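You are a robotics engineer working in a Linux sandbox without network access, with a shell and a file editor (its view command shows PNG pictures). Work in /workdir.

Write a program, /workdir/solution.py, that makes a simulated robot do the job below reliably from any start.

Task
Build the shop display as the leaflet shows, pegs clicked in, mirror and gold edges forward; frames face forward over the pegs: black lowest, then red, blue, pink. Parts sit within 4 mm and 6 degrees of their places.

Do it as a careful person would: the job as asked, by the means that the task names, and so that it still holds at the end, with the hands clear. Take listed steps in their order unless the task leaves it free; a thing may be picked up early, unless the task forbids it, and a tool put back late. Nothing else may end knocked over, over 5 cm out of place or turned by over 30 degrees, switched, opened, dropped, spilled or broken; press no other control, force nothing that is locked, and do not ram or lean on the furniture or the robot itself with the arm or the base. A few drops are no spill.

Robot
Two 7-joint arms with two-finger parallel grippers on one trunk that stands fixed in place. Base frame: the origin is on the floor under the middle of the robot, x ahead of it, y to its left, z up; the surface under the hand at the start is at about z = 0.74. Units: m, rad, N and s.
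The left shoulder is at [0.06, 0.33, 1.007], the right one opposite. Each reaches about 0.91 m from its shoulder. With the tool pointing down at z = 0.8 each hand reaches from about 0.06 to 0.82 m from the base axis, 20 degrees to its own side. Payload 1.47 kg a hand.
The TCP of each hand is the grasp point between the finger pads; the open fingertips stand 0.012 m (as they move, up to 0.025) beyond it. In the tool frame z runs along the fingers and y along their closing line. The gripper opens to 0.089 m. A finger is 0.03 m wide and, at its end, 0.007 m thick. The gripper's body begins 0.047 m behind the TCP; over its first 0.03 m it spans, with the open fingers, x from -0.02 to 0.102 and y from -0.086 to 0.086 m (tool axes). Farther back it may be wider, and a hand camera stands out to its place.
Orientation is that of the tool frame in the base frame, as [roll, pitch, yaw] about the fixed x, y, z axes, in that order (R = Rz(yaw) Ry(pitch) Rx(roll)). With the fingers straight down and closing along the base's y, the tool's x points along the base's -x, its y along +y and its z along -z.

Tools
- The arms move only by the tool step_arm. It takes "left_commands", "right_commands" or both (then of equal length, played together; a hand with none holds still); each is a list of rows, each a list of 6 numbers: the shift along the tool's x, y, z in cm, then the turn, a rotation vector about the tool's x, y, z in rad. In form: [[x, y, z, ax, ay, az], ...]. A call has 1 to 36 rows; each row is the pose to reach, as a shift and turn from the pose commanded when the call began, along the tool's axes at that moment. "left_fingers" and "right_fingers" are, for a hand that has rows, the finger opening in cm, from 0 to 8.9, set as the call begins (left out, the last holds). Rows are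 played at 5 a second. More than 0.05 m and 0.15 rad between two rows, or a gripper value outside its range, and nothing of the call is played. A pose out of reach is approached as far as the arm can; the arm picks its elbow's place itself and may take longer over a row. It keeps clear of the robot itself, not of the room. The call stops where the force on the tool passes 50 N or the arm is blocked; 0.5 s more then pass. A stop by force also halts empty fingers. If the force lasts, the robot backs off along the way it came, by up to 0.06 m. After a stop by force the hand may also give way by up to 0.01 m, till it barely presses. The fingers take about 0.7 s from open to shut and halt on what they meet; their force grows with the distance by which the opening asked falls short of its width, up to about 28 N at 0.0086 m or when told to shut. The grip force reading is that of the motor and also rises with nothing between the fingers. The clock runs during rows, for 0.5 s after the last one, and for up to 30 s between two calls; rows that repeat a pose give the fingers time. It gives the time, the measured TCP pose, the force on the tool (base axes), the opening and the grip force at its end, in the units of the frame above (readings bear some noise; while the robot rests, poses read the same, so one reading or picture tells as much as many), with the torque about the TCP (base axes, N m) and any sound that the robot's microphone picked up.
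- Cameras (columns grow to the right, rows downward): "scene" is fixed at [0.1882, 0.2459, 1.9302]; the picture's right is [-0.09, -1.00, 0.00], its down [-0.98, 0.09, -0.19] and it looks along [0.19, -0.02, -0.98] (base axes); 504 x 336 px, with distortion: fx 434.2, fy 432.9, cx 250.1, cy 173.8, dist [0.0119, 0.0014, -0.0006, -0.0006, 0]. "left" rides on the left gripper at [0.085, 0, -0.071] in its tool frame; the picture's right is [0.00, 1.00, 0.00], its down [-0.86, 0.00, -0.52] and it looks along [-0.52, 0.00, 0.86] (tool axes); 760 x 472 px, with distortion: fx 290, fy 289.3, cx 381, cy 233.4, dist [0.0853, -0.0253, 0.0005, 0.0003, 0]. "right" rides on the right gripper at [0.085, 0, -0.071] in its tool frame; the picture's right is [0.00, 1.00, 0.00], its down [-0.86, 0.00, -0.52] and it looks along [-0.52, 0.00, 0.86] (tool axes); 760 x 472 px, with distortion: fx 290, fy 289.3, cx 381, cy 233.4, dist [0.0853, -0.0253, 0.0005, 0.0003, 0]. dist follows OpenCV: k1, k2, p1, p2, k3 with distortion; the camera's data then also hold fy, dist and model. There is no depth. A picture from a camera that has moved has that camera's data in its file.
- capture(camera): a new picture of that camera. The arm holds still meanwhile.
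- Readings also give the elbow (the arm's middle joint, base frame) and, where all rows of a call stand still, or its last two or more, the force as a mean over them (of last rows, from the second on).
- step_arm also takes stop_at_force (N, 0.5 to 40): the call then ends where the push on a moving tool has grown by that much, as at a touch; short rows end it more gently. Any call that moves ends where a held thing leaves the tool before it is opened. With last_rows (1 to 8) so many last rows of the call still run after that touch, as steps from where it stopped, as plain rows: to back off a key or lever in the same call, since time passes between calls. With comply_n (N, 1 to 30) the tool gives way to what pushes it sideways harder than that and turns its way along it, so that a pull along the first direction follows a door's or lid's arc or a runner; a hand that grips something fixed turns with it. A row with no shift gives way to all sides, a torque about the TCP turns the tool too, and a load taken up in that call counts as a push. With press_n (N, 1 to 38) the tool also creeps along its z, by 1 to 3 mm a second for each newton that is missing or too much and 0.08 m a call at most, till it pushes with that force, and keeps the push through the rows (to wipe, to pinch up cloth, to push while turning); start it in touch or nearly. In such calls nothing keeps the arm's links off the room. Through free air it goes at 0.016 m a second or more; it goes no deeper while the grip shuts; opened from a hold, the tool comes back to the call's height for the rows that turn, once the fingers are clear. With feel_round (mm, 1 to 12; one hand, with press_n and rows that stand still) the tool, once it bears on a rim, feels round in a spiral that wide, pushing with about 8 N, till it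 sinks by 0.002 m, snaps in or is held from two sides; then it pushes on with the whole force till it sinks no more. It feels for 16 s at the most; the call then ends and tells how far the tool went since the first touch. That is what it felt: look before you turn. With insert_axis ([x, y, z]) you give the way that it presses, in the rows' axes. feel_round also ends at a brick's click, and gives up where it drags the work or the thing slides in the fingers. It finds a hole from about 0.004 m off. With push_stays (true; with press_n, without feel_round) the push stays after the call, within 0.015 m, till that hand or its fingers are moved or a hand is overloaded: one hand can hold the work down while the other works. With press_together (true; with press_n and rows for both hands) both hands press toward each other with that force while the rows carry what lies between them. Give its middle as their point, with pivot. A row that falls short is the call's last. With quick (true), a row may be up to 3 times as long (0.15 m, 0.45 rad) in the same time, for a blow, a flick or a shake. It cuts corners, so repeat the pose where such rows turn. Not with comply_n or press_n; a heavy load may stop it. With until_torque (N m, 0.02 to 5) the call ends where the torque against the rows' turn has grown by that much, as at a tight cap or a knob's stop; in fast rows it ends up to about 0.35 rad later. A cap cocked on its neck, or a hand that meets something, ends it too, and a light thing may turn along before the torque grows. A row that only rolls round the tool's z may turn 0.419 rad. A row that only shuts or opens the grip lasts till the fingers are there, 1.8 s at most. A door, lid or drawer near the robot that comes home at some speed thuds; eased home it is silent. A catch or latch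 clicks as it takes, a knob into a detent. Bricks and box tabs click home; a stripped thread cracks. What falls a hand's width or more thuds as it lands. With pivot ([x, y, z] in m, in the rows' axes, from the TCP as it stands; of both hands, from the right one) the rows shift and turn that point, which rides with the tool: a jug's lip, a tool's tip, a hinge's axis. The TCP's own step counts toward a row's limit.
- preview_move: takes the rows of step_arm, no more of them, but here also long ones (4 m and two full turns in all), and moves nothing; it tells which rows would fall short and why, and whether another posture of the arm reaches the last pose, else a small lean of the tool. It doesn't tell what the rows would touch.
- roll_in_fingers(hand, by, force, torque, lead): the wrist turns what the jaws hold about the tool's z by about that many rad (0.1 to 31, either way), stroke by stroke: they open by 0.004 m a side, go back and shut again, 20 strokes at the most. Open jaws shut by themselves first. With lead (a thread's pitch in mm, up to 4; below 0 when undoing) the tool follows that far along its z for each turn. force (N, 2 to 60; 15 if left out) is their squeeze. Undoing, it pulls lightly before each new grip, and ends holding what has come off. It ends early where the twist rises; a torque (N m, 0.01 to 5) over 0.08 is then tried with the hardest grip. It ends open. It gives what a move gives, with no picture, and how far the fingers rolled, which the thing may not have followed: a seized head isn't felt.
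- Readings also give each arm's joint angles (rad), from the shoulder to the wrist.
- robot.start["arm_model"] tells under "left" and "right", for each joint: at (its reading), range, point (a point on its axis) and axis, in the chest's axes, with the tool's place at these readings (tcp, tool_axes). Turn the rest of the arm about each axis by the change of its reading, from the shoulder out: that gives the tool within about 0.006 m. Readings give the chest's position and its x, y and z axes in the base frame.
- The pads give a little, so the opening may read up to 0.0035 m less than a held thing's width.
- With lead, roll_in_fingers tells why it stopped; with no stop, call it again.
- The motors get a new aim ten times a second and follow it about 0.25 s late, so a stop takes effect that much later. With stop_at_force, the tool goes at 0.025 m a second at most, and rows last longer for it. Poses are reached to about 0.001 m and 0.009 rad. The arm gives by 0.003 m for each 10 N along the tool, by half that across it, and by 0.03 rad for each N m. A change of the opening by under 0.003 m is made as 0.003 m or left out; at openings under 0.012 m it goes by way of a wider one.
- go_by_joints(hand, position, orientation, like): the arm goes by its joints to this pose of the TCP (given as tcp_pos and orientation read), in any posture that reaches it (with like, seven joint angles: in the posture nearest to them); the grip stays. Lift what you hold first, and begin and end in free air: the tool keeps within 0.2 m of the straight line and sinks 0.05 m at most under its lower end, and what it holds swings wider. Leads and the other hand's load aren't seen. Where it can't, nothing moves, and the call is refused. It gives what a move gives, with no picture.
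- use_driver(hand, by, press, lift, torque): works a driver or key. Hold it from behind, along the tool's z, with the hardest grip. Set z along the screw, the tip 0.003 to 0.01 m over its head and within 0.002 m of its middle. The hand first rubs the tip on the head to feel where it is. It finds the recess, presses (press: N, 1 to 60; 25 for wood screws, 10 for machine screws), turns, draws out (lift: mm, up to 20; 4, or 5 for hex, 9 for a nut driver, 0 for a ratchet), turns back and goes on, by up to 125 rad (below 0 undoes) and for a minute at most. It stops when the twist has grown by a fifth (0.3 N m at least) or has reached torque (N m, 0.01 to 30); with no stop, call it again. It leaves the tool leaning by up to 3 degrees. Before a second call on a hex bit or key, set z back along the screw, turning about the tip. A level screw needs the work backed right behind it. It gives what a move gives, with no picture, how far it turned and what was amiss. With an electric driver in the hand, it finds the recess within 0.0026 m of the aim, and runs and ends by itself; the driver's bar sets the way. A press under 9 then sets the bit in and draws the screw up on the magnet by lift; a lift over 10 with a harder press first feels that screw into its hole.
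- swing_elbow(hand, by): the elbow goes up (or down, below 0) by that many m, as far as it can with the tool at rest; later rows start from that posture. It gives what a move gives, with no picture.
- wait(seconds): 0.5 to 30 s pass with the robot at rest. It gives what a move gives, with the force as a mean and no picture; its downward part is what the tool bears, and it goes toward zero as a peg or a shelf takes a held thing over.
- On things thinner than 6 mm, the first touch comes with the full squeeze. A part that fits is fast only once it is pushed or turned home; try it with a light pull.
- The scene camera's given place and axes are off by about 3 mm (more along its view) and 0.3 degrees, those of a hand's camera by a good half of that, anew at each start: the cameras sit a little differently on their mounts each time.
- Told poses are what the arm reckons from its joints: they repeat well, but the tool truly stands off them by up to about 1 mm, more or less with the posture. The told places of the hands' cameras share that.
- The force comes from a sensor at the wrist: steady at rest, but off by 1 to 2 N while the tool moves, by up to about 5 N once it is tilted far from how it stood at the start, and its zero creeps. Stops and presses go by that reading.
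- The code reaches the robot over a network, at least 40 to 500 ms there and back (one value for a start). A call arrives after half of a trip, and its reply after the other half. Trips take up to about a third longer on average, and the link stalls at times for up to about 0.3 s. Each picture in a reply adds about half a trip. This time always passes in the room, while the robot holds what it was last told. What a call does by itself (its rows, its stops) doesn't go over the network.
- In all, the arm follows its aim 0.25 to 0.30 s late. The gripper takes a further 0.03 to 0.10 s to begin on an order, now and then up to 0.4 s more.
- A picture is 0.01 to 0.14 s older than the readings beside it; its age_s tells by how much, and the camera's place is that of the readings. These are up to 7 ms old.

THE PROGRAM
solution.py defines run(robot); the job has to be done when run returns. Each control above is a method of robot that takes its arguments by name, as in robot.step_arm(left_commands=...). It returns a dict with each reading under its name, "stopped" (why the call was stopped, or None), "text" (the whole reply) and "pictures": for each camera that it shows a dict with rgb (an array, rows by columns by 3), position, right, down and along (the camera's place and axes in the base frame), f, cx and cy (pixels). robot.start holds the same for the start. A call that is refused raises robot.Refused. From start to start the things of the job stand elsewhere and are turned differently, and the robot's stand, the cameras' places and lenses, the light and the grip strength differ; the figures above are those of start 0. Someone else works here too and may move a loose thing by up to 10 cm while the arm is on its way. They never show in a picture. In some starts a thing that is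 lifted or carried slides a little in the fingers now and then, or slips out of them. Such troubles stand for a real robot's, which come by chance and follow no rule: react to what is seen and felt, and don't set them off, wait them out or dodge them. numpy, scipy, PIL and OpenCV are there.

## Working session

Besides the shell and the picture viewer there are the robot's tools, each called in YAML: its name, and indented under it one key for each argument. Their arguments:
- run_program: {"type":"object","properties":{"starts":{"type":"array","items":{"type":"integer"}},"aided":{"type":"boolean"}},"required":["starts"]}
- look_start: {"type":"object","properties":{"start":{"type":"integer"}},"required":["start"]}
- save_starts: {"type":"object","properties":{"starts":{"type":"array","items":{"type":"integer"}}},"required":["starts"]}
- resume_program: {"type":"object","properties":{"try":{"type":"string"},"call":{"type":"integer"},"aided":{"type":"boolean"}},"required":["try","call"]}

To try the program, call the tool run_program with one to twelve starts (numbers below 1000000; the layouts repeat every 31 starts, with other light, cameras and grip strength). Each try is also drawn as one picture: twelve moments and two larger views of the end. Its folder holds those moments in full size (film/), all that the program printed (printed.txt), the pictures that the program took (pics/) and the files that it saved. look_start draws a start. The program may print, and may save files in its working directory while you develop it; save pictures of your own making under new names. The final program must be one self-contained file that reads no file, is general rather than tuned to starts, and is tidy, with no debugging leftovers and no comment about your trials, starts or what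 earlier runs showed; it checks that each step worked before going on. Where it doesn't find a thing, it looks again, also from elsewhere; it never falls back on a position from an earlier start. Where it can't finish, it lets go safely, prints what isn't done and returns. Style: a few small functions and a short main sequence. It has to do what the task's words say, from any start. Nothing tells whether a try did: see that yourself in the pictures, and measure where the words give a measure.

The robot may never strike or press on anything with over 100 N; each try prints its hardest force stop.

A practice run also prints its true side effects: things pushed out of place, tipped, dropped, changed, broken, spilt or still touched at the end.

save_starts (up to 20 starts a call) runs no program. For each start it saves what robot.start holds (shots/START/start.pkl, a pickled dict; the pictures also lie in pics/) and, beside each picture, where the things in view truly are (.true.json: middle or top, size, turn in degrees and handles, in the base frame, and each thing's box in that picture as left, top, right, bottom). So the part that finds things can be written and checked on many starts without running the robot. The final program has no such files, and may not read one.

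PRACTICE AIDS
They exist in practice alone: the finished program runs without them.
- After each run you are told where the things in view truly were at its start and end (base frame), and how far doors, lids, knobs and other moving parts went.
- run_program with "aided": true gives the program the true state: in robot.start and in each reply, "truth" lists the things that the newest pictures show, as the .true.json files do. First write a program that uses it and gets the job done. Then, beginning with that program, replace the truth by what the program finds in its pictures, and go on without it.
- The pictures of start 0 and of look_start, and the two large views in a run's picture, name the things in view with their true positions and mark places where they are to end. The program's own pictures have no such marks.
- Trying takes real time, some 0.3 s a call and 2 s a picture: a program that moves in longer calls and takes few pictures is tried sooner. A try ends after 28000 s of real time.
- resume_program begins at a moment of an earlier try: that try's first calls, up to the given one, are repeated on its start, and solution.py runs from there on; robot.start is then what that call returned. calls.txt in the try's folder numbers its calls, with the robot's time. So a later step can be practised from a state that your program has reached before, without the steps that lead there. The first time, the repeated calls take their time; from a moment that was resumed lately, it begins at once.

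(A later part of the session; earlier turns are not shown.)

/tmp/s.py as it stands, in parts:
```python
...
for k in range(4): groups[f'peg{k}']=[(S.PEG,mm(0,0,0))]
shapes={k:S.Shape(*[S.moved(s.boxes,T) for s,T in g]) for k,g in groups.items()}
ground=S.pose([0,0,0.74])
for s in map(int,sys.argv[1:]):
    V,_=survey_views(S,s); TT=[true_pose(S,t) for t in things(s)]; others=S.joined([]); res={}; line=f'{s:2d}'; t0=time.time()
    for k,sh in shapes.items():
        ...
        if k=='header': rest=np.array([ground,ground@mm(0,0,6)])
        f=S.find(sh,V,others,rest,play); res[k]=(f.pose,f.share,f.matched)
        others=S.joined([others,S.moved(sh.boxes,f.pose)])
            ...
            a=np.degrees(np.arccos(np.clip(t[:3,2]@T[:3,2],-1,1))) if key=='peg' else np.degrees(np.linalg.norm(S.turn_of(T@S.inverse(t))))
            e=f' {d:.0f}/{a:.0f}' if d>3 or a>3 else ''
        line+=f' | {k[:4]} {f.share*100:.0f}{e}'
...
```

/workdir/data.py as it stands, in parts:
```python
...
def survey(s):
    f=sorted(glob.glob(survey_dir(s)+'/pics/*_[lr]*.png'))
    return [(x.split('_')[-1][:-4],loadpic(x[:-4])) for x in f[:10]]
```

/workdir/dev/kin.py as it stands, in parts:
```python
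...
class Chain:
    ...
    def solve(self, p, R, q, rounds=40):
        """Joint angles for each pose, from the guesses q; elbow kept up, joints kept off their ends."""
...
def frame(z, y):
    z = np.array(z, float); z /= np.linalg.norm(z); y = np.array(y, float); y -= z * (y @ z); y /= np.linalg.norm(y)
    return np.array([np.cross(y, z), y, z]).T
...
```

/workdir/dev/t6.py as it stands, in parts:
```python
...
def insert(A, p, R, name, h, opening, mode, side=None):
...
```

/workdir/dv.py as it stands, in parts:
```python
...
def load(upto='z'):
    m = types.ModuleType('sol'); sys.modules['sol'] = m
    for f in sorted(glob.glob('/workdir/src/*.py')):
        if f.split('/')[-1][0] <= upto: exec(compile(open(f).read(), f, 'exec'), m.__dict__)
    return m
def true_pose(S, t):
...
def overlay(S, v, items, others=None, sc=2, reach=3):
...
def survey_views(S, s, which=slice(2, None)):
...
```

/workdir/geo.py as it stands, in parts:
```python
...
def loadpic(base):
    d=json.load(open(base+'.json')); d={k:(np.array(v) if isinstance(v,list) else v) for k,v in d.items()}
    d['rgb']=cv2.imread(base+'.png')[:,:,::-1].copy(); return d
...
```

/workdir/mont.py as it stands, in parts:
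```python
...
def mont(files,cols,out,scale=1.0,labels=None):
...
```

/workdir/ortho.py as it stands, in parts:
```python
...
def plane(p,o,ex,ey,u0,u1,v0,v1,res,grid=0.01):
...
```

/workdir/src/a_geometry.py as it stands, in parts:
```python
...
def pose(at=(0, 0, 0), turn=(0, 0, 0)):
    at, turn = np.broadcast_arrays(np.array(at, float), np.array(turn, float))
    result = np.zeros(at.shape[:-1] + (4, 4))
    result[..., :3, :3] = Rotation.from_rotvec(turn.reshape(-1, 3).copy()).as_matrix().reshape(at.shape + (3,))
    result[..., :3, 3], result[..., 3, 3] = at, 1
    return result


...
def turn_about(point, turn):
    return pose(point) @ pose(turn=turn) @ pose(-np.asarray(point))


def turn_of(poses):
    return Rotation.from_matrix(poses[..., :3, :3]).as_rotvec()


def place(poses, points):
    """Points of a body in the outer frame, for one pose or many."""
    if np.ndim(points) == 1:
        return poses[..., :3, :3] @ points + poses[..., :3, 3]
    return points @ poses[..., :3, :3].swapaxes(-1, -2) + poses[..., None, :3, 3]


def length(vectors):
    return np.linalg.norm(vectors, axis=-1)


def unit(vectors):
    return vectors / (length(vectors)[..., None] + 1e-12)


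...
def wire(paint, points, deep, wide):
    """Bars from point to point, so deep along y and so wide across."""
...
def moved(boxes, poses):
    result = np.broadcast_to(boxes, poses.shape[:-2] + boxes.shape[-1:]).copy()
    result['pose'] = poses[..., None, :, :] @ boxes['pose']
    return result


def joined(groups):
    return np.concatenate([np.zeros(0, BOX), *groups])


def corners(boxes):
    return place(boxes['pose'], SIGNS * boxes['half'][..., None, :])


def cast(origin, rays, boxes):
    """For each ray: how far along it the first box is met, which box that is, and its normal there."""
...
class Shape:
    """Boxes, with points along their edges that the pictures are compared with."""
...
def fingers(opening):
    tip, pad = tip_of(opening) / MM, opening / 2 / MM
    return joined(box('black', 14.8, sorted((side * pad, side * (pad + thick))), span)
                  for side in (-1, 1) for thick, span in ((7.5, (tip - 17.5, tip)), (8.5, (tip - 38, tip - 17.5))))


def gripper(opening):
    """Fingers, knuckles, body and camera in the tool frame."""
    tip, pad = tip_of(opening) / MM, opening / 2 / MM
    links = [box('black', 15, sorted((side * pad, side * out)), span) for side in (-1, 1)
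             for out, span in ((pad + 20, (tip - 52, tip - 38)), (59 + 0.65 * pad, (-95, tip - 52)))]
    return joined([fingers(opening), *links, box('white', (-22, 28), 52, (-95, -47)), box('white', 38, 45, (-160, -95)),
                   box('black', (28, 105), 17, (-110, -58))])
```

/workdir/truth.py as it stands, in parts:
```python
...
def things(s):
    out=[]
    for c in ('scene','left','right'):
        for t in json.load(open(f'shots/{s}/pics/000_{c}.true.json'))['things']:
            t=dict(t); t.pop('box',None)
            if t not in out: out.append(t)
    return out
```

View /workdir/view/a.png

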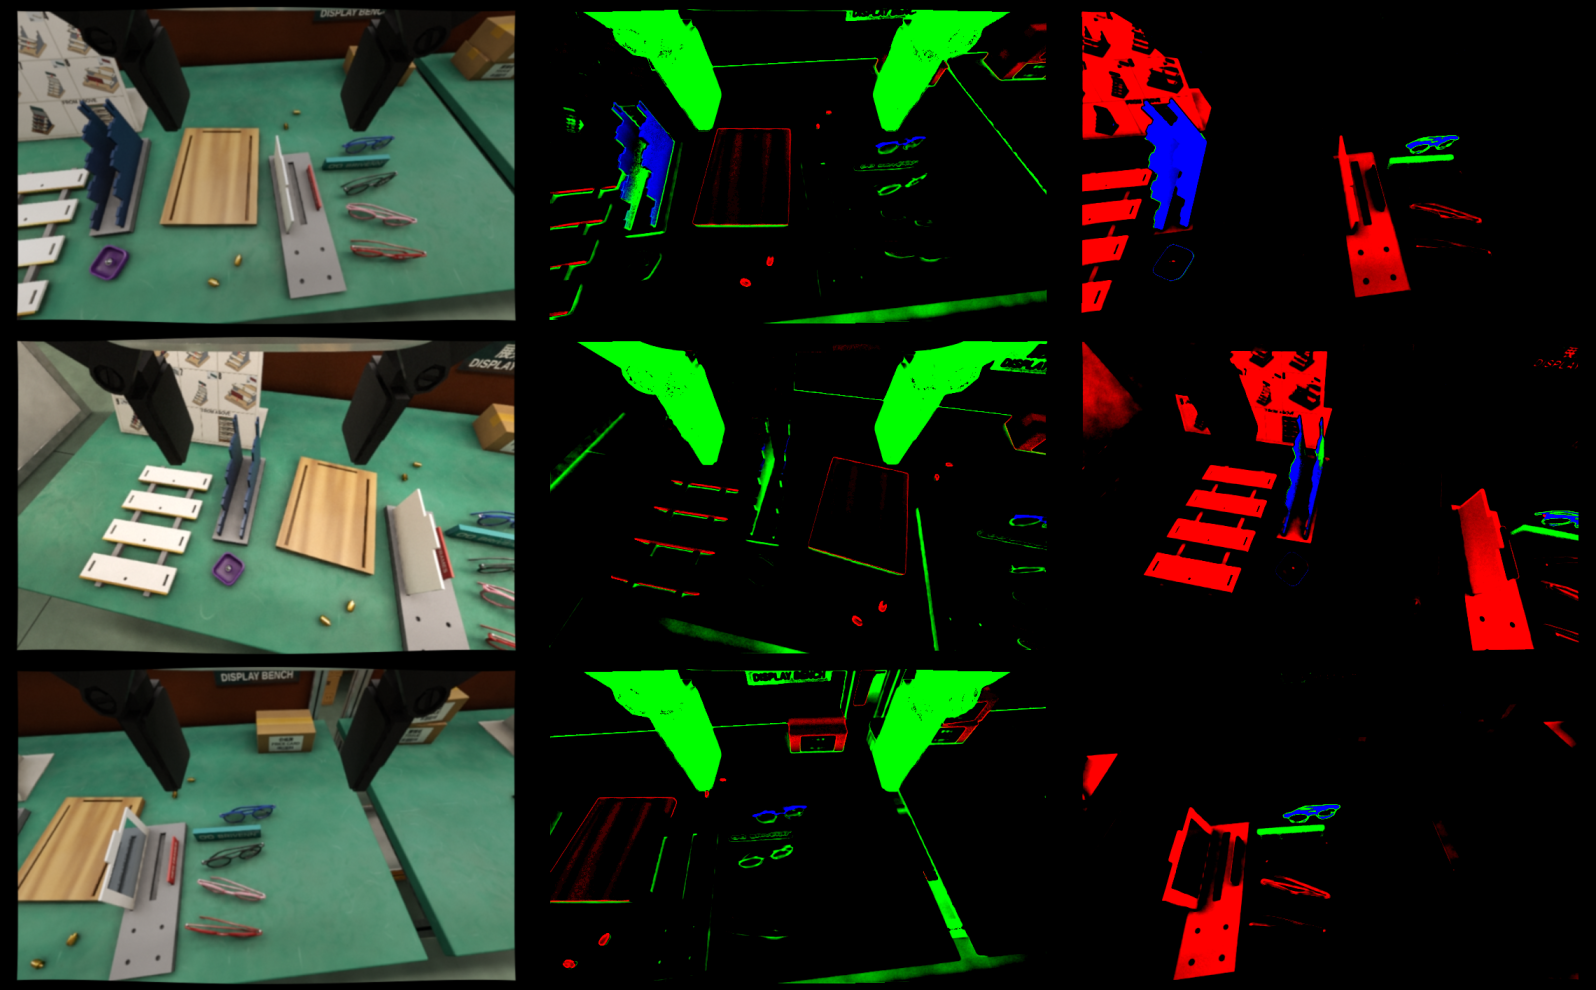

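```bash
cd /workdir && cat > src/b_vision.py <<'EOF'


# ---------------------------------------------------------------- seeing

ANY = (-9, -9, 369, 369)
PAINTS = {  # Ranges of hue (degrees), saturation and brightness: from, wholly from, wholly to, to.
    'table': [((125, 140, 158, 167), (0.15, 0.27, 0.6, 0.7), (0.15, 0.25, 2, 2))],
    'teal': [((161, 170, 190, 198), (0.2, 0.33, 2, 2), (0.06, 0.14, 2, 2)),
             ((152, 160, 190, 198), (0.56, 0.68, 2, 2), (0.06, 0.14, 2, 2))],
    'navy': [((180, 200, 242, 255), (0.1, 0.2, 2, 2), (0.02, 0.08, 0.68, 0.8))],
    'blue': [((175, 212, 245, 258), (0.28, 0.45, 2, 2), (0.12, 0.22, 2, 2))],
    'red': [((-16, -8, 12, 26), (0.25, 0.52, 2, 2), (0.15, 0.28, 2, 2))],
    'pink': [((-40, -25, 8, 25), (0.06, 0.17, 0.42, 0.55), (0.36, 0.52, 2, 2))],
    'gold': [((36, 42, 65, 95), (0.28, 0.45, 2, 2), (0.14, 0.26, 2, 2))],
    'wood': [((18, 25, 41, 48), (0.2, 0.3, 0.8, 2), (0.12, 0.3, 2, 2))],
    'card': [((18, 25, 48, 58), (0.3, 0.42, 2, 2), (0.12, 0.3, 2, 2))],
    'purple': [((250, 265, 300, 315), (0.25, 0.4, 2, 2), (0.06, 0.14, 2, 2))],
    'white': [(ANY, (-1, -1, 0.17, 0.27), (0.5, 0.72, 2, 2))],
    'grey': [(ANY, (-1, -1, 0.16, 0.28), (-1, -1, 0.7, 0.85))],
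    'black': [(ANY, (-1, -1, 0.42, 0.62), (-1, -1, 0.17, 0.42))],
    'shade': [(ANY, (-1, -1, 2, 2), (-1, -1, 0.35, 0.7))],
    'glass': [(ANY, (-1, -1, 2, 2), (-1, -1, 0.5, 0.7))]}


class View:
    """A picture freed of its distortion, with the pose of its camera and the robot's boxes at that time."""

    def __init__(self, picture, camera, robot_boxes, gain):
        self.camera, self.robot_boxes, self.gain, self.known = camera, robot_boxes, gain, {}
        self.focal, self.middle = np.array([picture['f'], picture['fy']]), np.array([picture['cx'], picture['cy']]) - 0.5
        self.lens = np.r_[np.c_[np.diag(self.focal), self.middle], [Z]]
        whole = np.dstack([picture['rgb'], np.full(picture['rgb'].shape[:2], 255)]).astype(np.uint8)
        flat = cv2.undistort(whole, self.lens, np.array(picture['dist'], float))
        self.rgb, self.valid = cv2.GaussianBlur(flat[..., :3], (0, 0), 0.5), (flat[..., 3] == 255).astype(np.uint8)
        self.hsv = cv2.cvtColor(self.rgb, cv2.COLOR_RGB2HSV_FULL)

    def project(self, points):
        local = (points - self.camera[:3, 3]) @ self.camera[:3, :3]
        return local[..., :2] / np.maximum(local[..., 2:], 0.005) * self.focal + self.middle, local[..., 2]

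    def rays(self, pixels):
        return np.c_[(pixels - self.middle) / self.focal, np.ones(len(pixels))] @ self.camera[:3, :3].T

    def likeness(self, paint):
        """How much each pixel looks like this paint, from 0 to 255."""
        if paint not in self.known:
            level, ramp, layers = np.arange(256) / 256, (0, 255, 255, 0), []
            for hue, saturation, brightness in PAINTS[paint]:
                table = np.dstack([np.interp((level * 360 - hue[0]) % 360 + hue[0] + 1e-6, hue, ramp),
                                   np.interp(level, saturation, ramp), np.interp(level * self.gain, brightness, ramp)])
                h, s, v = cv2.split(cv2.LUT(self.hsv, table.astype(np.uint8)))
                layers.append(np.minimum(np.minimum(h, s), v))
            self.known[paint] = np.max(layers, 0) * self.valid
        return self.known[paint]

    def cover(self, boxes):
        mask = np.zeros_like(self.valid)
        for pixels, depth in zip(*self.project(corners(boxes))):
            if depth.max() > 0.005:
                cv2.fillConvexPoly(mask, cv2.convexHull(np.rint(pixels).astype(np.int32)), 1)
        return grown(mask, 2)

    def evidence(self, paints, others):
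        """Likeness to each paint, without the pixels that other things account for."""
        told = self.cover(self.robot_boxes) * 255
        for paint in set(others['paint']):
            told = np.maximum(told, self.cover(others[others['paint'] == paint]) * self.likeness(paint))
        return np.array([cv2.subtract(self.likeness(paint), grown(told, 1)) for paint in paints])


def grown(image, pixels):
    return cv2.dilate(image, np.ones((2 * pixels + 1,) * 2, np.uint8))


def sample(image, pixels):
    return cv2.remap(image, pixels.astype('f4'), None, cv2.INTER_LINEAR) if len(pixels) else np.zeros(pixels.shape[:2])


@dataclass
class Play:
    """How far a thing may be off: within a plane (shift, turn) and out of it (lift, tilt)."""
    shift: float
    turn: float
    lift: float = 1 * MM
    tilt: float = 0.004
    normal: np.ndarray = field(default_factory=Z.copy)

    def spread(self):
        along, zero = np.outer(self.normal, self.normal), np.zeros((3, 3))
        across = np.eye(3) - along
        return np.block([[self.shift * across + self.lift * along, zero], [zero, self.turn * along + self.tilt * across]])


def nudged(poses, pivot, steps):
    centre = place(poses, pivot)
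    return pose(centre + steps[..., :3], steps[..., 3:]) @ pose(-centre) @ poses


class Search:
    """Finds poses that put a shape's paints inside its edges, and not outside them."""

    def __init__(self, shape, views, others):
        edges = shape.edges[shape.edges['paint'] != 'glass'][:200]
        paints, self.paint = np.unique(edges['paint'], return_inverse=True)
        self.shape, self.views = shape, views
        self.points = np.stack([edges['at'] + edges['in'], edges['at'] + edges['out'] * max(2.5 * MM, shape.size / 40)], 1)
        self.sharp = [view.evidence(paints, others) for view in views]
        self.soft = [np.array([cv2.blur(layer, (5, 5)) for layer in layers]) for layers in self.sharp]

    def score(self, poses, images, count):
        points = self.points[:count].reshape(-1, 3)
        points, total = np.c_[points, np.ones(len(points))].T.astype('f4'), 0
        weights = np.tile(np.float32([1, -0.7]), points.shape[1] // 2)
        for view, layers in zip(self.views, images):
            rows = (view.lens @ inverse(view.camera)[:3] @ poses).astype('f4').swapaxes(0, 1)
            u, v, depth = rows @ points
            depth = np.maximum(depth, 0.005)
            v = np.clip(v / depth, 0, layers.shape[1] - 1) + np.repeat(self.paint[:count], 2).astype('f4') * layers.shape[1]
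            total = total + cv2.remap(np.concatenate(layers), u / depth, v, cv2.INTER_NEAREST) @ weights
        return total

    def guesses(self, resting, inside):
        """Poses like the resting ones, turned anyhow, with a point of the shape on a pixel of its paint."""
        main, count = np.bincount(self.paint).argmax(), 24000 // len(self.views)
        found = [resting[:1]]
        for view, layers in zip(self.views, self.sharp):
            pixels = np.argwhere(layers[main] > 100)[:, ::-1]
            if len(pixels):
                poses = pose(turn=np.outer(RANDOM.uniform(0, 2 * math.pi, count), Z)) @ RANDOM.choice(resting, count)
                own = place(poses, RANDOM.choice(self.points[self.paint == main, :1], count))[:, 0]
                rays, eye = view.rays(RANDOM.choice(pixels, count)), view.camera[:3, 3]
                poses[:, :3, 3] += eye + rays * ((own[:, 2] - eye[2]) / np.minimum(rays[:, 2], -0.01))[:, None] - own
                found.append(poses[inside(place(poses, self.shape.centre))])
        return np.concatenate(found)

    def distinct(self, poses, scores, count):
        """The best poses, leaving out those that are nearly the same as a better one."""
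        marks, left, picked = place(poses, self.points[:12, 0]), np.argsort(-scores), []
        while len(left) and len(picked) < count:
            picked.append(left[0])
            left = left[length(marks[left] - marks[left[0]]).max(1) > max(5 * MM, self.shape.size / 25)]
        return poses[picked]

    def climb(self, poses, play, keep):
        """The best poses reached from these by ever smaller random steps, best first."""
        poses = poses[np.argsort(-self.score(poses, self.soft, 24))[:2500]]
        poses = self.distinct(poses, self.score(poses, self.soft, 80), keep)
        for stage in range(10):
            steps = RANDOM.normal(size=(len(poses), 24 + 4 * stage, 6)) @ play.spread() * 0.72 ** stage
            steps *= RANDOM.random(steps.shape[:2])[..., None] * (np.arange(steps.shape[1]) > 0)[:, None]
            tries = nudged(poses[:, None], self.shape.centre, steps)
            scores = self.score(tries.reshape(-1, 4, 4), self.soft if stage < 6 else self.sharp, 80 + 13 * stage)
            scores = scores.reshape(len(poses), -1)
            poses = self.distinct(tries[np.arange(len(poses)), scores.argmax(1)], scores.max(1), max(3, len(poses) * 0.72))
        return poses


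class Outline:
    """The edges of a shape that show in a view, and what lies on their two sides."""

    def __init__(self, view, shape, where, others):
        edges = shape.edges[:800]
        pixels, depth = view.project(place(where, edges['at']))
        along, out = (view.project(place(where, edges['at'] + 1e-4 * edges[way]))[0] - pixels for way in ('along', 'out'))
        normals = unit(along[:, ::-1] * (1, -1))
        normals *= np.where((normals * out).sum(1) < 0, -1, 1)[:, None]
        keep = (depth > 0.03) & (length(along) * depth > 0.006)
        keep &= sample(view.valid, pixels[:, None] + normals[:, None] * [[-4], [4]]).min(1) > 0
        others = joined([others, view.robot_boxes])
        spots = view.project(corners(others))[0]
        near = (spots.max(1) > pixels.min(0) - 2).all(1) & (spots.min(1) < pixels.max(0) + 2).all(1)
        boxes, eye = joined([moved(shape.boxes, where), others[near]]), view.camera[:3, 3]
        keep[keep] = cast(eye, view.rays(pixels[keep]), boxes)[0] > depth[keep] - 0.8 * MM
        pixels, normals, depth = pixels[keep], normals[keep], depth[keep]
        paint, own, upness, hidden = [], [], [], False
        for side in (-1.2, 1.2):
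            far, which, normal = cast(eye, view.rays(pixels + side * normals), boxes)
            paint.append(np.where(np.isinf(far), 'table', boxes['paint'][which]))
            own.append(np.isfinite(far) & (which < len(shape.boxes)))
            upness.append(np.where(np.isinf(far), 1, normal[:, 2]))
            hidden = hidden | (~own[-1] & (far < depth - 2 * MM))
        same, step = paint[0] == paint[1], upness[0] - upness[1]
        shows = own[0] & ~hidden & (~same | (np.abs(step) > 0.6))
        self.view, self.at, self.normals = view, edges['at'][keep][shows], normals[shows]
        self.inner, self.outer = paint[0][shows], np.where(own[1], paint[1], '')[shows]
        self.crease = (same * np.sign(step))[shows, None]

    def measure(self, where, reach):
        """For each edge point: the pixel where the edge is seen, and how clearly."""
        view, offsets = self.view, np.arange(-2 * reach - 3, 2 * reach + 4) / 2
        pixels = view.project(place(where, self.at))[0]
        lines = pixels[:, None] + self.normals[:, None] * offsets[:, None]
        colours = sample(view.rgb, lines).astype(float)
        slope = length(colours[:, 4:-2] - colours[:, 2:-4])
        darkens = np.sign(colours[:, :-6].sum(2) - colours[:, 6:].sum(2))
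        fits = np.zeros_like(slope)
        for paint in set(self.inner) | set(self.outer) - {''}:
            like = sample(view.likeness(paint), lines) / 255
            before, after = like[:, :-6], like[:, 6:]
            inner = np.where(self.crease, (darkens == self.crease) * np.minimum(before, after) * 0.6, before - after)
            fits = np.maximum(fits, (self.inner == paint)[:, None] * inner)
            fits = np.maximum(fits, (self.outer == paint)[:, None] * (self.crease == 0) * (after - before))
        offsets = offsets[3:-3]
        best = (np.sqrt(slope) * fits * np.exp(-(offsets / reach) ** 2)).argmax(1)
        centre, each = offsets[best], np.arange(len(best))
        for _ in range(3):
            weights = slope ** 2 * np.exp(-(offsets - centre[:, None]) ** 2 / 1.5) + 1e-9
            centre = weights @ offsets / weights.sum(1)
        clear = np.minimum(1, 2.5 * fits[each, best]) * np.clip(slope[each, best] / 6 - 0.5, 0, 1)
        return pixels + self.normals * centre[:, None], clear

    def errors(self, where, seen, pivot):
        """How far the seen edges are from the shape's, and how that changes with a small step of the shape."""
        view, points = self.view, place(where, self.at)
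        pixels, depth = view.project(points)
        by_shift = np.c_[self.normals * view.focal, -(self.normals * (pixels - view.middle)).sum(1)] / depth[:, None]
        by_shift = by_shift @ view.camera[:3, :3].T
        return ((seen - pixels) * self.normals).sum(1), np.c_[by_shift, np.cross(points - place(where, pivot), by_shift)]


@dataclass
class Fit:
    pose: np.ndarray
    matched: float = 0.0
    expected: int = 0

    @property
    def share(self):
        return self.matched / (self.expected + 4)


def fit(shape, views, others, start, play, guess=None, pivot=None):
    """Lays the shape's edges on those in the views, keeping within the play about the guess."""
    where, guess = start, start if guess is None else guess
    pivot, stiffness = shape.centre if pivot is None else pivot, inverse(play.spread() @ play.spread())
    for stage, reach in enumerate((7, 4, 3, 3)):
        if stage % 2 == 0:
            outlines = [o for o in (Outline(view, shape, where, others) for view in views) if len(o.at) > 3]
        if not outlines:
            return Fit(start)
        seen, clear = zip(*(o.measure(where, reach) for o in outlines))
        clear = np.concatenate(clear)
        for scale in np.geomspace(reach * 0.7, reach * 0.3, 4):
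            errors, slopes = map(np.concatenate, zip(*(o.errors(where, s, pivot) for o, s in zip(outlines, seen))))
            weights = clear / (1 + (errors / scale) ** 2) ** 2
            weights *= 6 * min(1, 60 / (weights.sum() + 1e-9))
            off = np.r_[place(where, pivot) - place(guess, pivot), turn_of(where @ inverse(guess))]
            step = np.linalg.solve(slopes.T * weights @ slopes + stiffness, slopes.T @ (weights * errors) - stiffness @ off)
            where = nudged(where, pivot, step)
    return Fit(where, (clear * np.exp(-(errors / 1.5) ** 2)).sum(), len(clear))


def calibrated(mount, views, opening):
    """The camera's true pose on its hand, from where the open fingers show in views taken in the tool frame."""
    shape, play = Shape(fingers(opening)), Play(1.8 * MM, 0.002, 1.8 * MM, 0.002)
    found = Fit(np.eye(4))
    for _ in range(2):
        found = fit(shape, views, gripper(opening)[4:8], found.pose, play, np.eye(4), mount[:3, 3])
    return inverse(found.pose) @ mount if found.share > 0.5 else mount


def best_fit(shape, views, others, starts, play):
    return max((fit(shape, views, others, start, play) for start in starts), key=lambda found: found.share * found.matched)


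def find(shape, views, others, resting, play, inside):
    """Looks for a shape all over the bench."""
    search = Search(shape, views, others)
    poses = search.climb(search.guesses(resting, inside), replace(play, shift=shape.size / 4, turn=0.6), 48)
    turned = poses[0] @ turn_about(shape.centre, math.pi * (X if shape is PEG else Z))
    return best_fit(shape, views, others, [*poses[:3], turned], play)


def bench_outline(views):
    """The corners of the green top, from where the views show it."""
    xs, ys = np.meshgrid(np.arange(0.1, 1.2, 0.005), np.arange(-0.7, 1.1, 0.005))
    cells = np.dstack([xs, ys, np.full_like(xs, TABLE)])
    green = np.sum([sample(view.likeness('table'), view.project(cells)[0]) > 128 for view in views], 0) > 0
    pieces = cv2.connectedComponents(cv2.erode(green.astype(np.uint8), np.ones((3, 3), np.uint8)))[1]
    largest = np.bincount(pieces[pieces > 0]).argmax()
    return cv2.convexHull(cells[pieces == largest][:, :2].astype('f4'))[:, 0]


def within(outline, points):
    """How far the points lie inside a convex outline."""
    inward = unit((np.roll(outline, -1, 0) - outline)[:, ::-1] * (-1, 1))
    return (points[..., :2] @ inward.T - (outline * inward).sum(1)).min(-1)
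EOF
sed -i 's/f=S.find(sh,V,others,rest,play)/f=S.find(sh,V,others,rest,play,lambda p:S.within(bench,p)>-0.01)/; s/others=S.joined(\[\]); res={}/bench=S.bench_outline(V); others=S.joined([]); res={"bench":bench}/' /tmp/s.py
sed -i "s/shapes={k:S.Shape(\*\[S.moved(s.boxes,T) for s,T in g\])/shapes={k:g[0][0] if len(g)==1 else S.Shape(*[S.moved(s.boxes,T) for s,T in g])/; s/e=f' {d:.0f}\/{a:.0f}' if d>3 or a>3 else ''/e=f' {d:.0f}\/{a:.0f}' if (d>4 or a>(15 if key=='peg' else 3)) and not(key=='peg' and d>25) else ''/" /tmp/s.py
export OMP_NUM_THREADS=1 OPENBLAS_NUM_THREADS=1; python3 /tmp/s.py 0 1 2 3 5 8 9 10 & python3 /tmp/s.py 4 6 7 11 12 13 14 15; wait
```

```text
 4 | leaf 77 | plin 81 | side 72 | shel 81 | mirr 77 | head 75 2/180 | dish 33 | cart 37 | blac 57 | red 1 413/105 | blue 58 | pink 74 | peg0 48 | peg1 53 | peg2 23 | peg3 17 9s
 0 | leaf 73 | plin 76 | side 73 | shel 75 | mirr 82 | head 21 328/4 | dish 39 | cart 37 | blac 57 | red 79 | blue 62 | pink 66 | peg0 39 | peg1 56 | peg2 59 | peg3 56 9s
 6 | leaf 72 | plin 67 | side 67 | shel 75 | mirr 74 | head 78 3/180 | dish 0 | cart 39 | blac 63 | red 4 498/173 | blue 63 | pink 43 773/115 | peg0 53 | peg1 52 | peg2 17 | peg3 15 9s
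 1 | leaf 63 | plin 77 | side 72 | shel 78 | mirr 82 | head 92 1/180 | dish 31 | cart 38 | blac 63 | red 1 563/63 | blue 59 | pink 52 | peg0 59 | peg1 56 | peg2 45 | peg3 53 9s
 2 | leaf 64 | plin 74 | side 68 | shel 77 | mirr 73 | head 87 2/180 | dish 31 | cart 36 | blac 57 | red 47 | blue 62 | pink 49 | peg0 54 | peg1 58 | peg2 54 | peg3 32 9s
 7 | leaf 25 | plin 73 | side 65 | shel 12 621/179 | mirr 77 | head 82 2/179 | dish 29 | cart 51 | blac 52 | red 44 | blue 43 | pink 46 | peg0 52 | peg1 50 | peg2 48 | peg3 54 10s
 3 | leaf 76 | plin 72 | side 74 | shel 78 | mirr 79 | head 89 2/180 | dish 27 | cart 40 | blac 52 | red 45 | blue 46 | pink 45 | peg0 53 | peg1 44 | peg2 38 | peg3 47 10s
11 | leaf 62 | plin 65 | side 71 | shel 67 | mirr 66 | head 79 3/180 | dish 25 | cart 35 | blac 15 513/179 | red 43 | blue 55 | pink 42 | peg0 50 | peg1 57 | peg2 49 | peg3 40 10s
 5 | leaf 65 | plin 65 | side 67 | shel 73 | mirr 68 | head 73 4/180 | dish 31 | cart 39 | blac 50 | red 68 | blue 48 | pink 63 | peg0 50 | peg1 43 | peg2 44 | peg3 51 11s
12 | leaf 66 | plin 77 | side 72 | shel 79 | mirr 78 | head 81 | dish 28 | cart 42 | blac 55 | red 64 | blue 49 | pink 53 | peg0 58 | peg1 65 | peg2 54 | peg3 49 10s
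 8 | leaf 63 | plin 72 | side 74 | shel 76 | mirr 72 | head 82 4/1 | dish 35 | cart 37 | blac 50 | red 61 | blue 56 | pink 49 | peg0 54 | peg1 41 | peg2 39 4/5 | peg3 51 10s
13 | leaf 71 | plin 68 5/0 | side 67 4/0 | shel 71 | mirr 68 | head 82 2/180 | dish 44 | cart 41 | blac 52 | red 61 | blue 55 | pink 59 | peg0 47 | peg1 38 | peg2 39 | peg3 36 10s
 9 | leaf 75 | plin 75 5/0 | side 75 | shel 72 | mirr 70 | head 83 5/1 | dish 29 | cart 37 | blac 48 | red 45 | blue 55 4/0 | pink 49 | peg0 51 | peg1 53 | peg2 44 | peg3 29 4/154 10s
14 | leaf 71 | plin 72 | side 66 | shel 75 | mirr 75 | head 57 | dish 27 | cart 37 | blac 51 | red 55 | blue 46 | pink 43 | peg0 63 | peg1 66 | peg2 54 | peg3 49 11s
10 | leaf 63 | plin 67 5/0 | side 64 | shel 72 | mirr 68 | head 75 4/179 | dish 26 | cart 36 | blac 50 | red 50 | blue 41 | pink 45 | peg0 50 | peg1 44 | peg2 49 4/6 | peg3 20 10s
15 | leaf 17 | plin 82 | side 64 | shel 74 | mirr 79 | head 82 | dish 39 | cart 49 | blac 52 | red 44 | blue 59 | pink 43 | peg0 47 | peg1 46 | peg2 59 4/0 | peg3 38 10s
```

```bash
cd /workdir && cat > /tmp/b.py <<'EOF'
import sys; sys.path.insert(0,'/workdir')
from dv import *; from truth import things; import time,pickle
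S=load('b'); np.set_printoptions(precision=1,suppress=True,linewidth=170); cv2.setNumThreads(1)
cal=S.calibrated
for mode in ('cal','raw'):
  S.calibrated=cal if mode=='cal' else (lambda m,v,o:m)
  A=[]
  for s in range(0,31,2):
    V,_=survey_views(S,s); TT=[true_pose(S,t) for t in things(s)]
    t=[t for k,_,t in TT if k=='plinth'][0]; oth=S.joined([S.moved(sh.boxes,T) for k,sh,T in TT if k in('side','mirror')]); r=[]
    for vs in (V[0::2],V[1::2]):
        f=S.fit(S.PLINTH,vs,oth,t,S.Play(0.005,0.03,0.005,0.02)); f=S.fit(S.PLINTH,vs,oth,f.pose,S.Play(0.005,0.03,0.005,0.02),t)
        r.append(np.r_[S.place(f.pose,S.PLINTH.centre)-S.place(t,S.PLINTH.centre),S.turn_of(f.pose@S.inverse(t))]*1000)
    A.append(np.concatenate(r))
    if mode=='cal': print(s,A[-1])
  print(mode,np.mean(A,0),np.std(A,0),sep='\n')
EOF
python3 /tmp/b.py
```

```text
0 [ 2.3  0.1 -2.   0.7 -6.8  0.3  1.1  0.8 -1.1  1.3 -8.5 -2. ]
2 [-0.   0.1 -1.2  2.1 -1.5  1.4 -0.1  2.3 -3.3  4.8 -4.5  2.3]
4 [ 1.8  0.7 -1.6  1.1 -0.8  8.3  1.4  1.3 -4.1  3.   4.7  9.1]
6 [ 0.8  0.1 -3.2  0.2 -6.2 -0.5  2.4 -0.1 -2.7 -3.3 -8.  -2. ]
8 [ 2.   0.4 -3.3  1.  -8.1  6.7 -0.4 -0.6 -2.3 -1.6 -1.6 -1. ]
10 [ 4.   2.1 -3.1  6.7 -4.7  9.   0.2  1.2 -2.9  0.7 -3.3  5.5]
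12 [ 0.  -0.4 -2.2 -0.1 -1.4  4.1 -0.2 -0.2 -2.3 -2.7 -2.9  1.6]
14 [-0.3  0.7 -2.   4.7 -2.9 -1.9  1.2  1.  -2.3  1.  -5.8 -1. ]
16 [ 0.3 -0.5 -1.5  0.9 -2.2 -1.6 -0.2  0.8 -2.7 -0.4 -1.7 -4. ]
18 [ 1.3  1.1 -1.5  5.7 -6.4 -1.7  1.6 -0.5 -3.7 -0.7 -5.5 -3.3]
20 [ 1.3  0.2 -1.7  1.3 -4.5  9.  -0.3  0.9 -2.5 -0.7 -1.9  7.5]
22 [ 0.2 -1.4  0.  -4.4 -5.  -0.2  1.7  0.3 -2.9  4.4  7.8 -9.6]
24 [-0.1  1.2 -2.   3.1 -0.6 -4.9  1.5  0.4 -3.  -0.9 -5.5 -5.8]
26 [ 1.3  1.6 -2.   4.6 -3.1  2.5  1.2 -0.8 -1.1 -4.2 -1.2 -2.9]
28 [ -0.6  -0.8  -0.9  -0.4   0.9  -1.9   1.3   2.1  -4.4  12.6 -22.8  -6.9]
30 [ 0.3 -1.  -1.  -0.4 -1.1  1.9  1.3  0.3 -2.4 -3.4 -7.  -0.9]
cal
[ 0.9  0.3 -1.8  1.7 -3.4  1.9  0.9  0.6 -2.7  0.6 -4.2 -0.8]
[1.2 0.9 0.8 2.7 2.5 4.2 0.9 0.9 0.9 4.  6.4 4.9]
raw
[ 0.7 -0.3 -2.1  1.4 -3.6  1.8 -0.2  0.8 -1.1  1.  -3.4 -0.3]
[1.5 1.4 2.7 3.1 2.8 4.7 1.5 1.4 2.7 3.9 7.8 5.9]
```

```bash
cd /workdir && cat > /tmp/m.py <<'EOF'
import sys; sys.path.insert(0,'/workdir')
from dv import *; from data import survey; from ortho import plane; from mont import mont; import pickle
S=load('b'); ims=[]
def pl(s,key,i,T2,u,v,res,grid):
    T=pickle.load(open(f'/tmp/sv{s}.pkl','rb'))[key][0]@T2
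    return plane(survey(s)[i][1],T[:3,3],T[:3,0],T[:3,1],u[0],u[1],v[0],v[1],res,grid)
up=S.pose(turn=[np.pi/2-0.496,0,0])
ims+=[pl(s,'leaflet',i,up,(-.26,.26),(-.02,.36),0.001,0.04) for s,i in((0,4),(7,4),(15,4))]
ims+=[pl(9,'mirror',7,S.pose([0,0,.017]),(-.23,.12),(-.12,.04),0.0007,0.02),pl(7,'dish',8,S.pose([0,0,.015]),(-.05,.05),(-.05,.05),0.00028,0.01),pl(7,'shelf',8,S.pose([0,0,.012],[0,0,np.pi/2]),(-.18,.18),(-.12,.12),0.0007,0.02)]
mont(ims,3,'view/a.png')
for s in range(16):
    r=pickle.load(open(f'/tmp/sv{s}.pkl','rb')); print(s,*[(k,np.round(r[k][0][:2,3],2).tolist(),round(np.degrees(S.turn_of(r[k][0])[2]))) for k in('leaflet','carton','blue')],np.round(r['bench'].min(0),2),np.round(r['bench'].max(0),2))
EOF
python3 /tmp/m.py
```

```text
0 ('leaflet', [0.72, 0.54], -91) ('carton', [0.89, -0.33], -91) ('blue', [0.54, -0.21], -92) [ 0.29 -0.5 ] [1.02 0.9 ]
1 ('leaflet', [0.82, 0.51], -94) ('carton', [0.96, -0.37], 87) ('blue', [0.65, -0.21], -79) [ 0.33 -0.54] [1.07 0.84]
2 ('leaflet', [0.73, 0.57], -90) ('carton', [0.85, -0.28], 88) ('blue', [0.59, -0.13], -65) [ 0.18 -0.7 ] [1.04 0.94]
3 ('leaflet', [0.89, 0.47], -85) ('carton', [1.06, -0.38], 87) ('blue', [0.86, -0.1], -97) [ 0.42 -0.55] [1.17 0.84]
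4 ('leaflet', [0.77, 0.49], -101) ('carton', [0.89, -0.28], 90) ('blue', [0.67, -0.1], -92) [ 0.29 -0.44] [1.04 0.94]
5 ('leaflet', [0.82, 0.53], -91) ('carton', [0.95, -0.33], 88) ('blue', [0.68, -0.19], -108) [ 0.34 -0.5 ] [1.07 0.9 ]
6 ('leaflet', [0.68, 0.45], -86) ('carton', [0.8, -0.33], 87) ('blue', [0.52, -0.16], -81) [ 0.24 -0.5 ] [0.92 0.9 ]
7 ('leaflet', [0.68, 0.38], 3) ('carton', [1.06, -0.43], 88) ('blue', [0.76, -0.3], -84) [ 0.42 -0.6 ] [1.16 0.8 ]
8 ('leaflet', [0.87, 0.34], -100) ('carton', [1.0, -0.42], -93) ('blue', [0.64, -0.25], -88) [ 0.32 -0.62] [1.2 0.8]
9 ('leaflet', [0.77, 0.54], -80) ('carton', [0.92, -0.33], -93) ('blue', [0.65, -0.19], -117) [ 0.28 -0.5 ] [1.08 0.9 ]
10 ('leaflet', [0.89, 0.62], -90) ('carton', [1.0, -0.28], -87) ('blue', [0.71, -0.09], -94) [ 0.38 -0.44] [1.12 0.95]
11 ('leaflet', [0.82, 0.5], -101) ('carton', [0.97, -0.38], -94) ('blue', [0.76, -0.11], -94) [ 0.22 -0.45] [1.07 0.86]
12 ('leaflet', [0.85, 0.61], -92) ('carton', [1.0, -0.23], -93) ('blue', [0.72, -0.03], -90) [ 0.38 -0.4 ] [1.12 0.99]
13 ('leaflet', [0.75, 0.48], -85) ('carton', [0.95, -0.38], -93) ('blue', [0.66, -0.2], -79) [ 0.31 -0.56] [1.08 0.84]
14 ('leaflet', [0.9, 0.46], -89) ('carton', [1.06, -0.27], -92) ('blue', [0.71, -0.14], -74) [ 0.44 -0.44] [1.17 0.94]
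15 ('leaflet', [0.73, 0.13], 174) ('carton', [1.05, -0.23], -92) ('blue', [0.8, -0.05], -62) [ 0.4 -0.4] [1.17 0.99]
```

View /workdir/view/a.png

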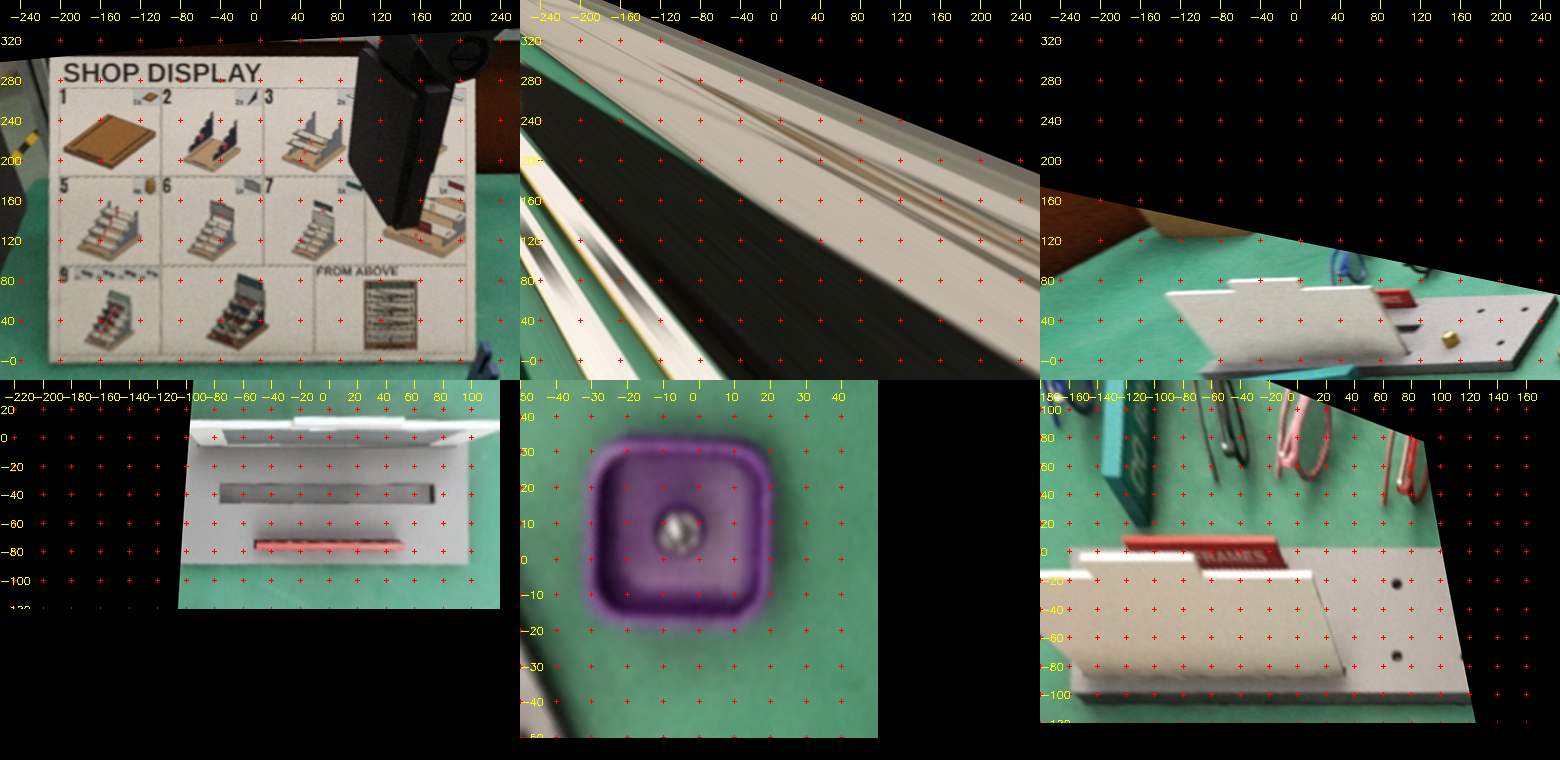

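```bash
cd /workdir && cat > /tmp/fr.py <<'EOF'
import sys; sys.path.insert(0,'/workdir')
from dv import *; from truth import things; from geo import loadpic; from mont import mont
from scipy.optimize import least_squares
S=load('b'); np.set_printoptions(precision=1,suppress=True,linewidth=170); cv2.setNumThreads(1)
def build(p,paint):
    cx,rx,rz,y0,wr,deep,wide,by,bz,b1y,b1z,bw,e0,e1,ez,ew,hy,hz,i1x,i1y,i1z,i2x,i2y,i2z,i3x,i3y,o1x,o1y,o2x,o2y,o3x,o3y,td,tw,lean=p
    a=np.linspace(0,2*np.pi,13)
    rim=np.c_[cx+rx*np.cos(a),y0+wr*np.cos(a)+lean*np.sin(a),23.3+rz*np.sin(a)]
    B=[]
    for s in(-1,1):
        m=[s,1,1]
        B+=[S.wire(paint,rim*m,deep,wide),S.wire(paint,np.array([(0,by,bz),(10,b1y,b1z)])*m,deep,bw),S.wire(paint,np.array([(57,e0,ez),(68,e1,ez)])*m,deep,ew)]
    B+=[S.wire(paint,[(-66,hy,hz),(i1x,i1y,i1z),(i2x,i2y,i2z),(i3x,i3y,2)],td,tw),S.wire(paint,[(66,hy,hz),(o1x,o1y,i1z),(o2x,o2y,i2z),(o3x,o3y,2)],td,tw)]
    return S.joined(B)
names='cx,rx,rz,y0,wr,deep,wide,by,bz,b1y,b1z,bw,e0,e1,ez,ew,hy,hz,i1x,i1y,i1z,i2x,i2y,i2z,i3x,i3y,o1x,o1y,o2x,o2y,o3x,o3y,td,tw,lean'.split(',')
p=np.array([34.5,24.7,21.5,-1.4,1.9,4,3.6,-4.2,35,-3.3,31,3.6,0.4,2,37,5,5,37,15,5.9,36,28,5.9,28,48,5.9,-15,18,-28,19.8,-52,22.5,2.6,4.5,0.]); p0=p.copy()
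_,view=survey_views(S,6)
V=[view('right',loadpic(f'runs/005_start6/pics/{k}_right')) for k in('052','055','060','065','070','075','080')]
TT=[t for k,_,t in map(lambda t:true_pose(S,t),things(6)) if k=='frame']; TT.sort(key=lambda t:t[0,3]); T=dict(zip(('red','pink','black','blue'),TT)); T0=dict(T)
play=S.Play(0.003,0.05,0.0005,0.005)
for it in range(5):
    data=[]
    for paint in T:
        sh=S.Shape(build(p,paint)); oth=S.joined([S.moved(build(p,k),T[k]) for k in T if k!=paint])
        T[paint]=S.fit(sh,V,oth,T[paint],play,T0[paint]).pose; sh_=[]
        for v in V:
            f=S.fit(sh,[v],oth,T[paint],S.Play(0.0007,0.005,0.0005,0.003))
            o=S.Outline(v,sh,f.pose,oth)
            if len(o.at)<30: continue
            seen,clear=o.measure(f.pose,4 if it<3 else 3); sh_.append(round(f.share*100))
            loc=S.place(S.inverse(sh.boxes['pose']),o.at)/sh.boxes['half'][:,None]
            k=np.abs(np.sort(np.abs(loc),2)[...,1:]-1).sum(2).argmin(0)
            data.append((v,f.pose,k,loc[k,np.arange(len(k))],o.normals,seen,clear))
        print(paint,sh_,(T[paint][:3,3]-T0[paint][:3,3])@T0[paint][:3,:3]*1000,end=' | ')
    def res(q):
        B=build(q,'red'); r=[(q-p0)*0.3]
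        for v,Tp,k,loc,n,seen,clear in data:
            at=np.einsum('nij,nj->ni',B['pose'][k,:3,:3],loc*B['half'][k])+B['pose'][k,:3,3]
            r.append(((seen-v.project(S.place(Tp,at))[0])*n).sum(1)*np.sqrt(clear))
        return np.concatenate(r)
    p=least_squares(res,p,loss='soft_l1',f_scale=0.7,max_nfev=8).x; print()
print(dict(zip(names,p.round(1).tolist())))
def ov(i): 
    it=[(S.Shape(build(p,k)),S.fit(S.Shape(build(p,k)),[V[i]],S.joined([]),T[k],play).pose) for k in T]
    return overlay(S,V[i],it,None,2.5)
mont([ov(3)[400:800,550:1350],ov(2)[400:800,550:1350],np.rot90(ov(4)[250:1150,0:500]).copy(),np.rot90(ov(4)[250:1050,750:1150]).copy()],2,'view/a.png')
EOF
python3 /tmp/fr.py
```

```text
red [47, 56] [-2.1 -0.9  0.9] | pink [34, 15, 52] [-2.  -0.9 -1.1] | black [49, 38, 48, 39, 36, 54] [ 0.4 -1.6 -0.6] | blue [55, 47, 38, 44, 55] [-0.8 -1.6 -0.5] | 
red [53, 68] [-2.1 -0.6  0.6] | pink [51, 36, 66] [-2.  -1.1 -1. ] | black [54, 49, 51, 40, 43, 56] [ 0.6 -1.8 -0.3] | blue [65, 57, 57, 65, 68] [-0.9 -1.5 -0.5] | 
red [60, 73] [-1.8 -0.5  0.5] | pink [57, 41, 71] [-1.7 -1.2 -1. ] | black [54, 50, 51, 37, 47, 54] [ 0.6 -1.8 -0.3] | blue [69, 62, 62, 69, 73] [-0.9 -1.6 -0.2] | 
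red [61, 76] [-1.9 -0.7  0.2] | pink [62, 40, 73] [-1.6 -1.1 -0.9] | black [55, 52, 52, 38, 49, 54] [ 0.6 -1.8 -0.3] | blue [71, 65, 64, 70, 74] [-0.9 -1.6 -0.1] | 
red [62, 78] [-2.  -0.8  0.1] | pink [66, 43, 75] [-1.6 -1.1 -0.8] | black [56, 55, 53, 37, 51, 54] [ 0.6 -1.8 -0.3] | blue [71, 65, 64, 71, 74] [-0.9 -1.6 -0.1] | 
{'cx': 34.4, 'rx': 25.1, 'rz': 21.6, 'y0': -1.4, 'wr': 1.9, 'deep': 3.7, 'wide': 2.2, 'by': -4.2, 'bz': 34.8, 'b1y': -3.1, 'b1z': 32.1, 'bw': 2.9, 'e0': 0.4, 'e1': 3.6, 'ez': 31.4, 'ew': 4.3, 'hy': 6.2, 'hz': 32.4, 'i1x': 15.9, 'i1y': 6.4, 'i1z': 32.3, 'i2x': 32.0, 'i2y': 6.6, 'i2z': 25.3, 'i3x': 55.7, 'i3y': 6.4, 'o1x': -15.7, 'o1y': 17.8, 'o2x': -31.0, 'o2y': 20.1, 'o3x': -54.6, 'o3y': 23.3, 'td': 1.4, 'tw': 4.3, 'lean': -0.0}
```

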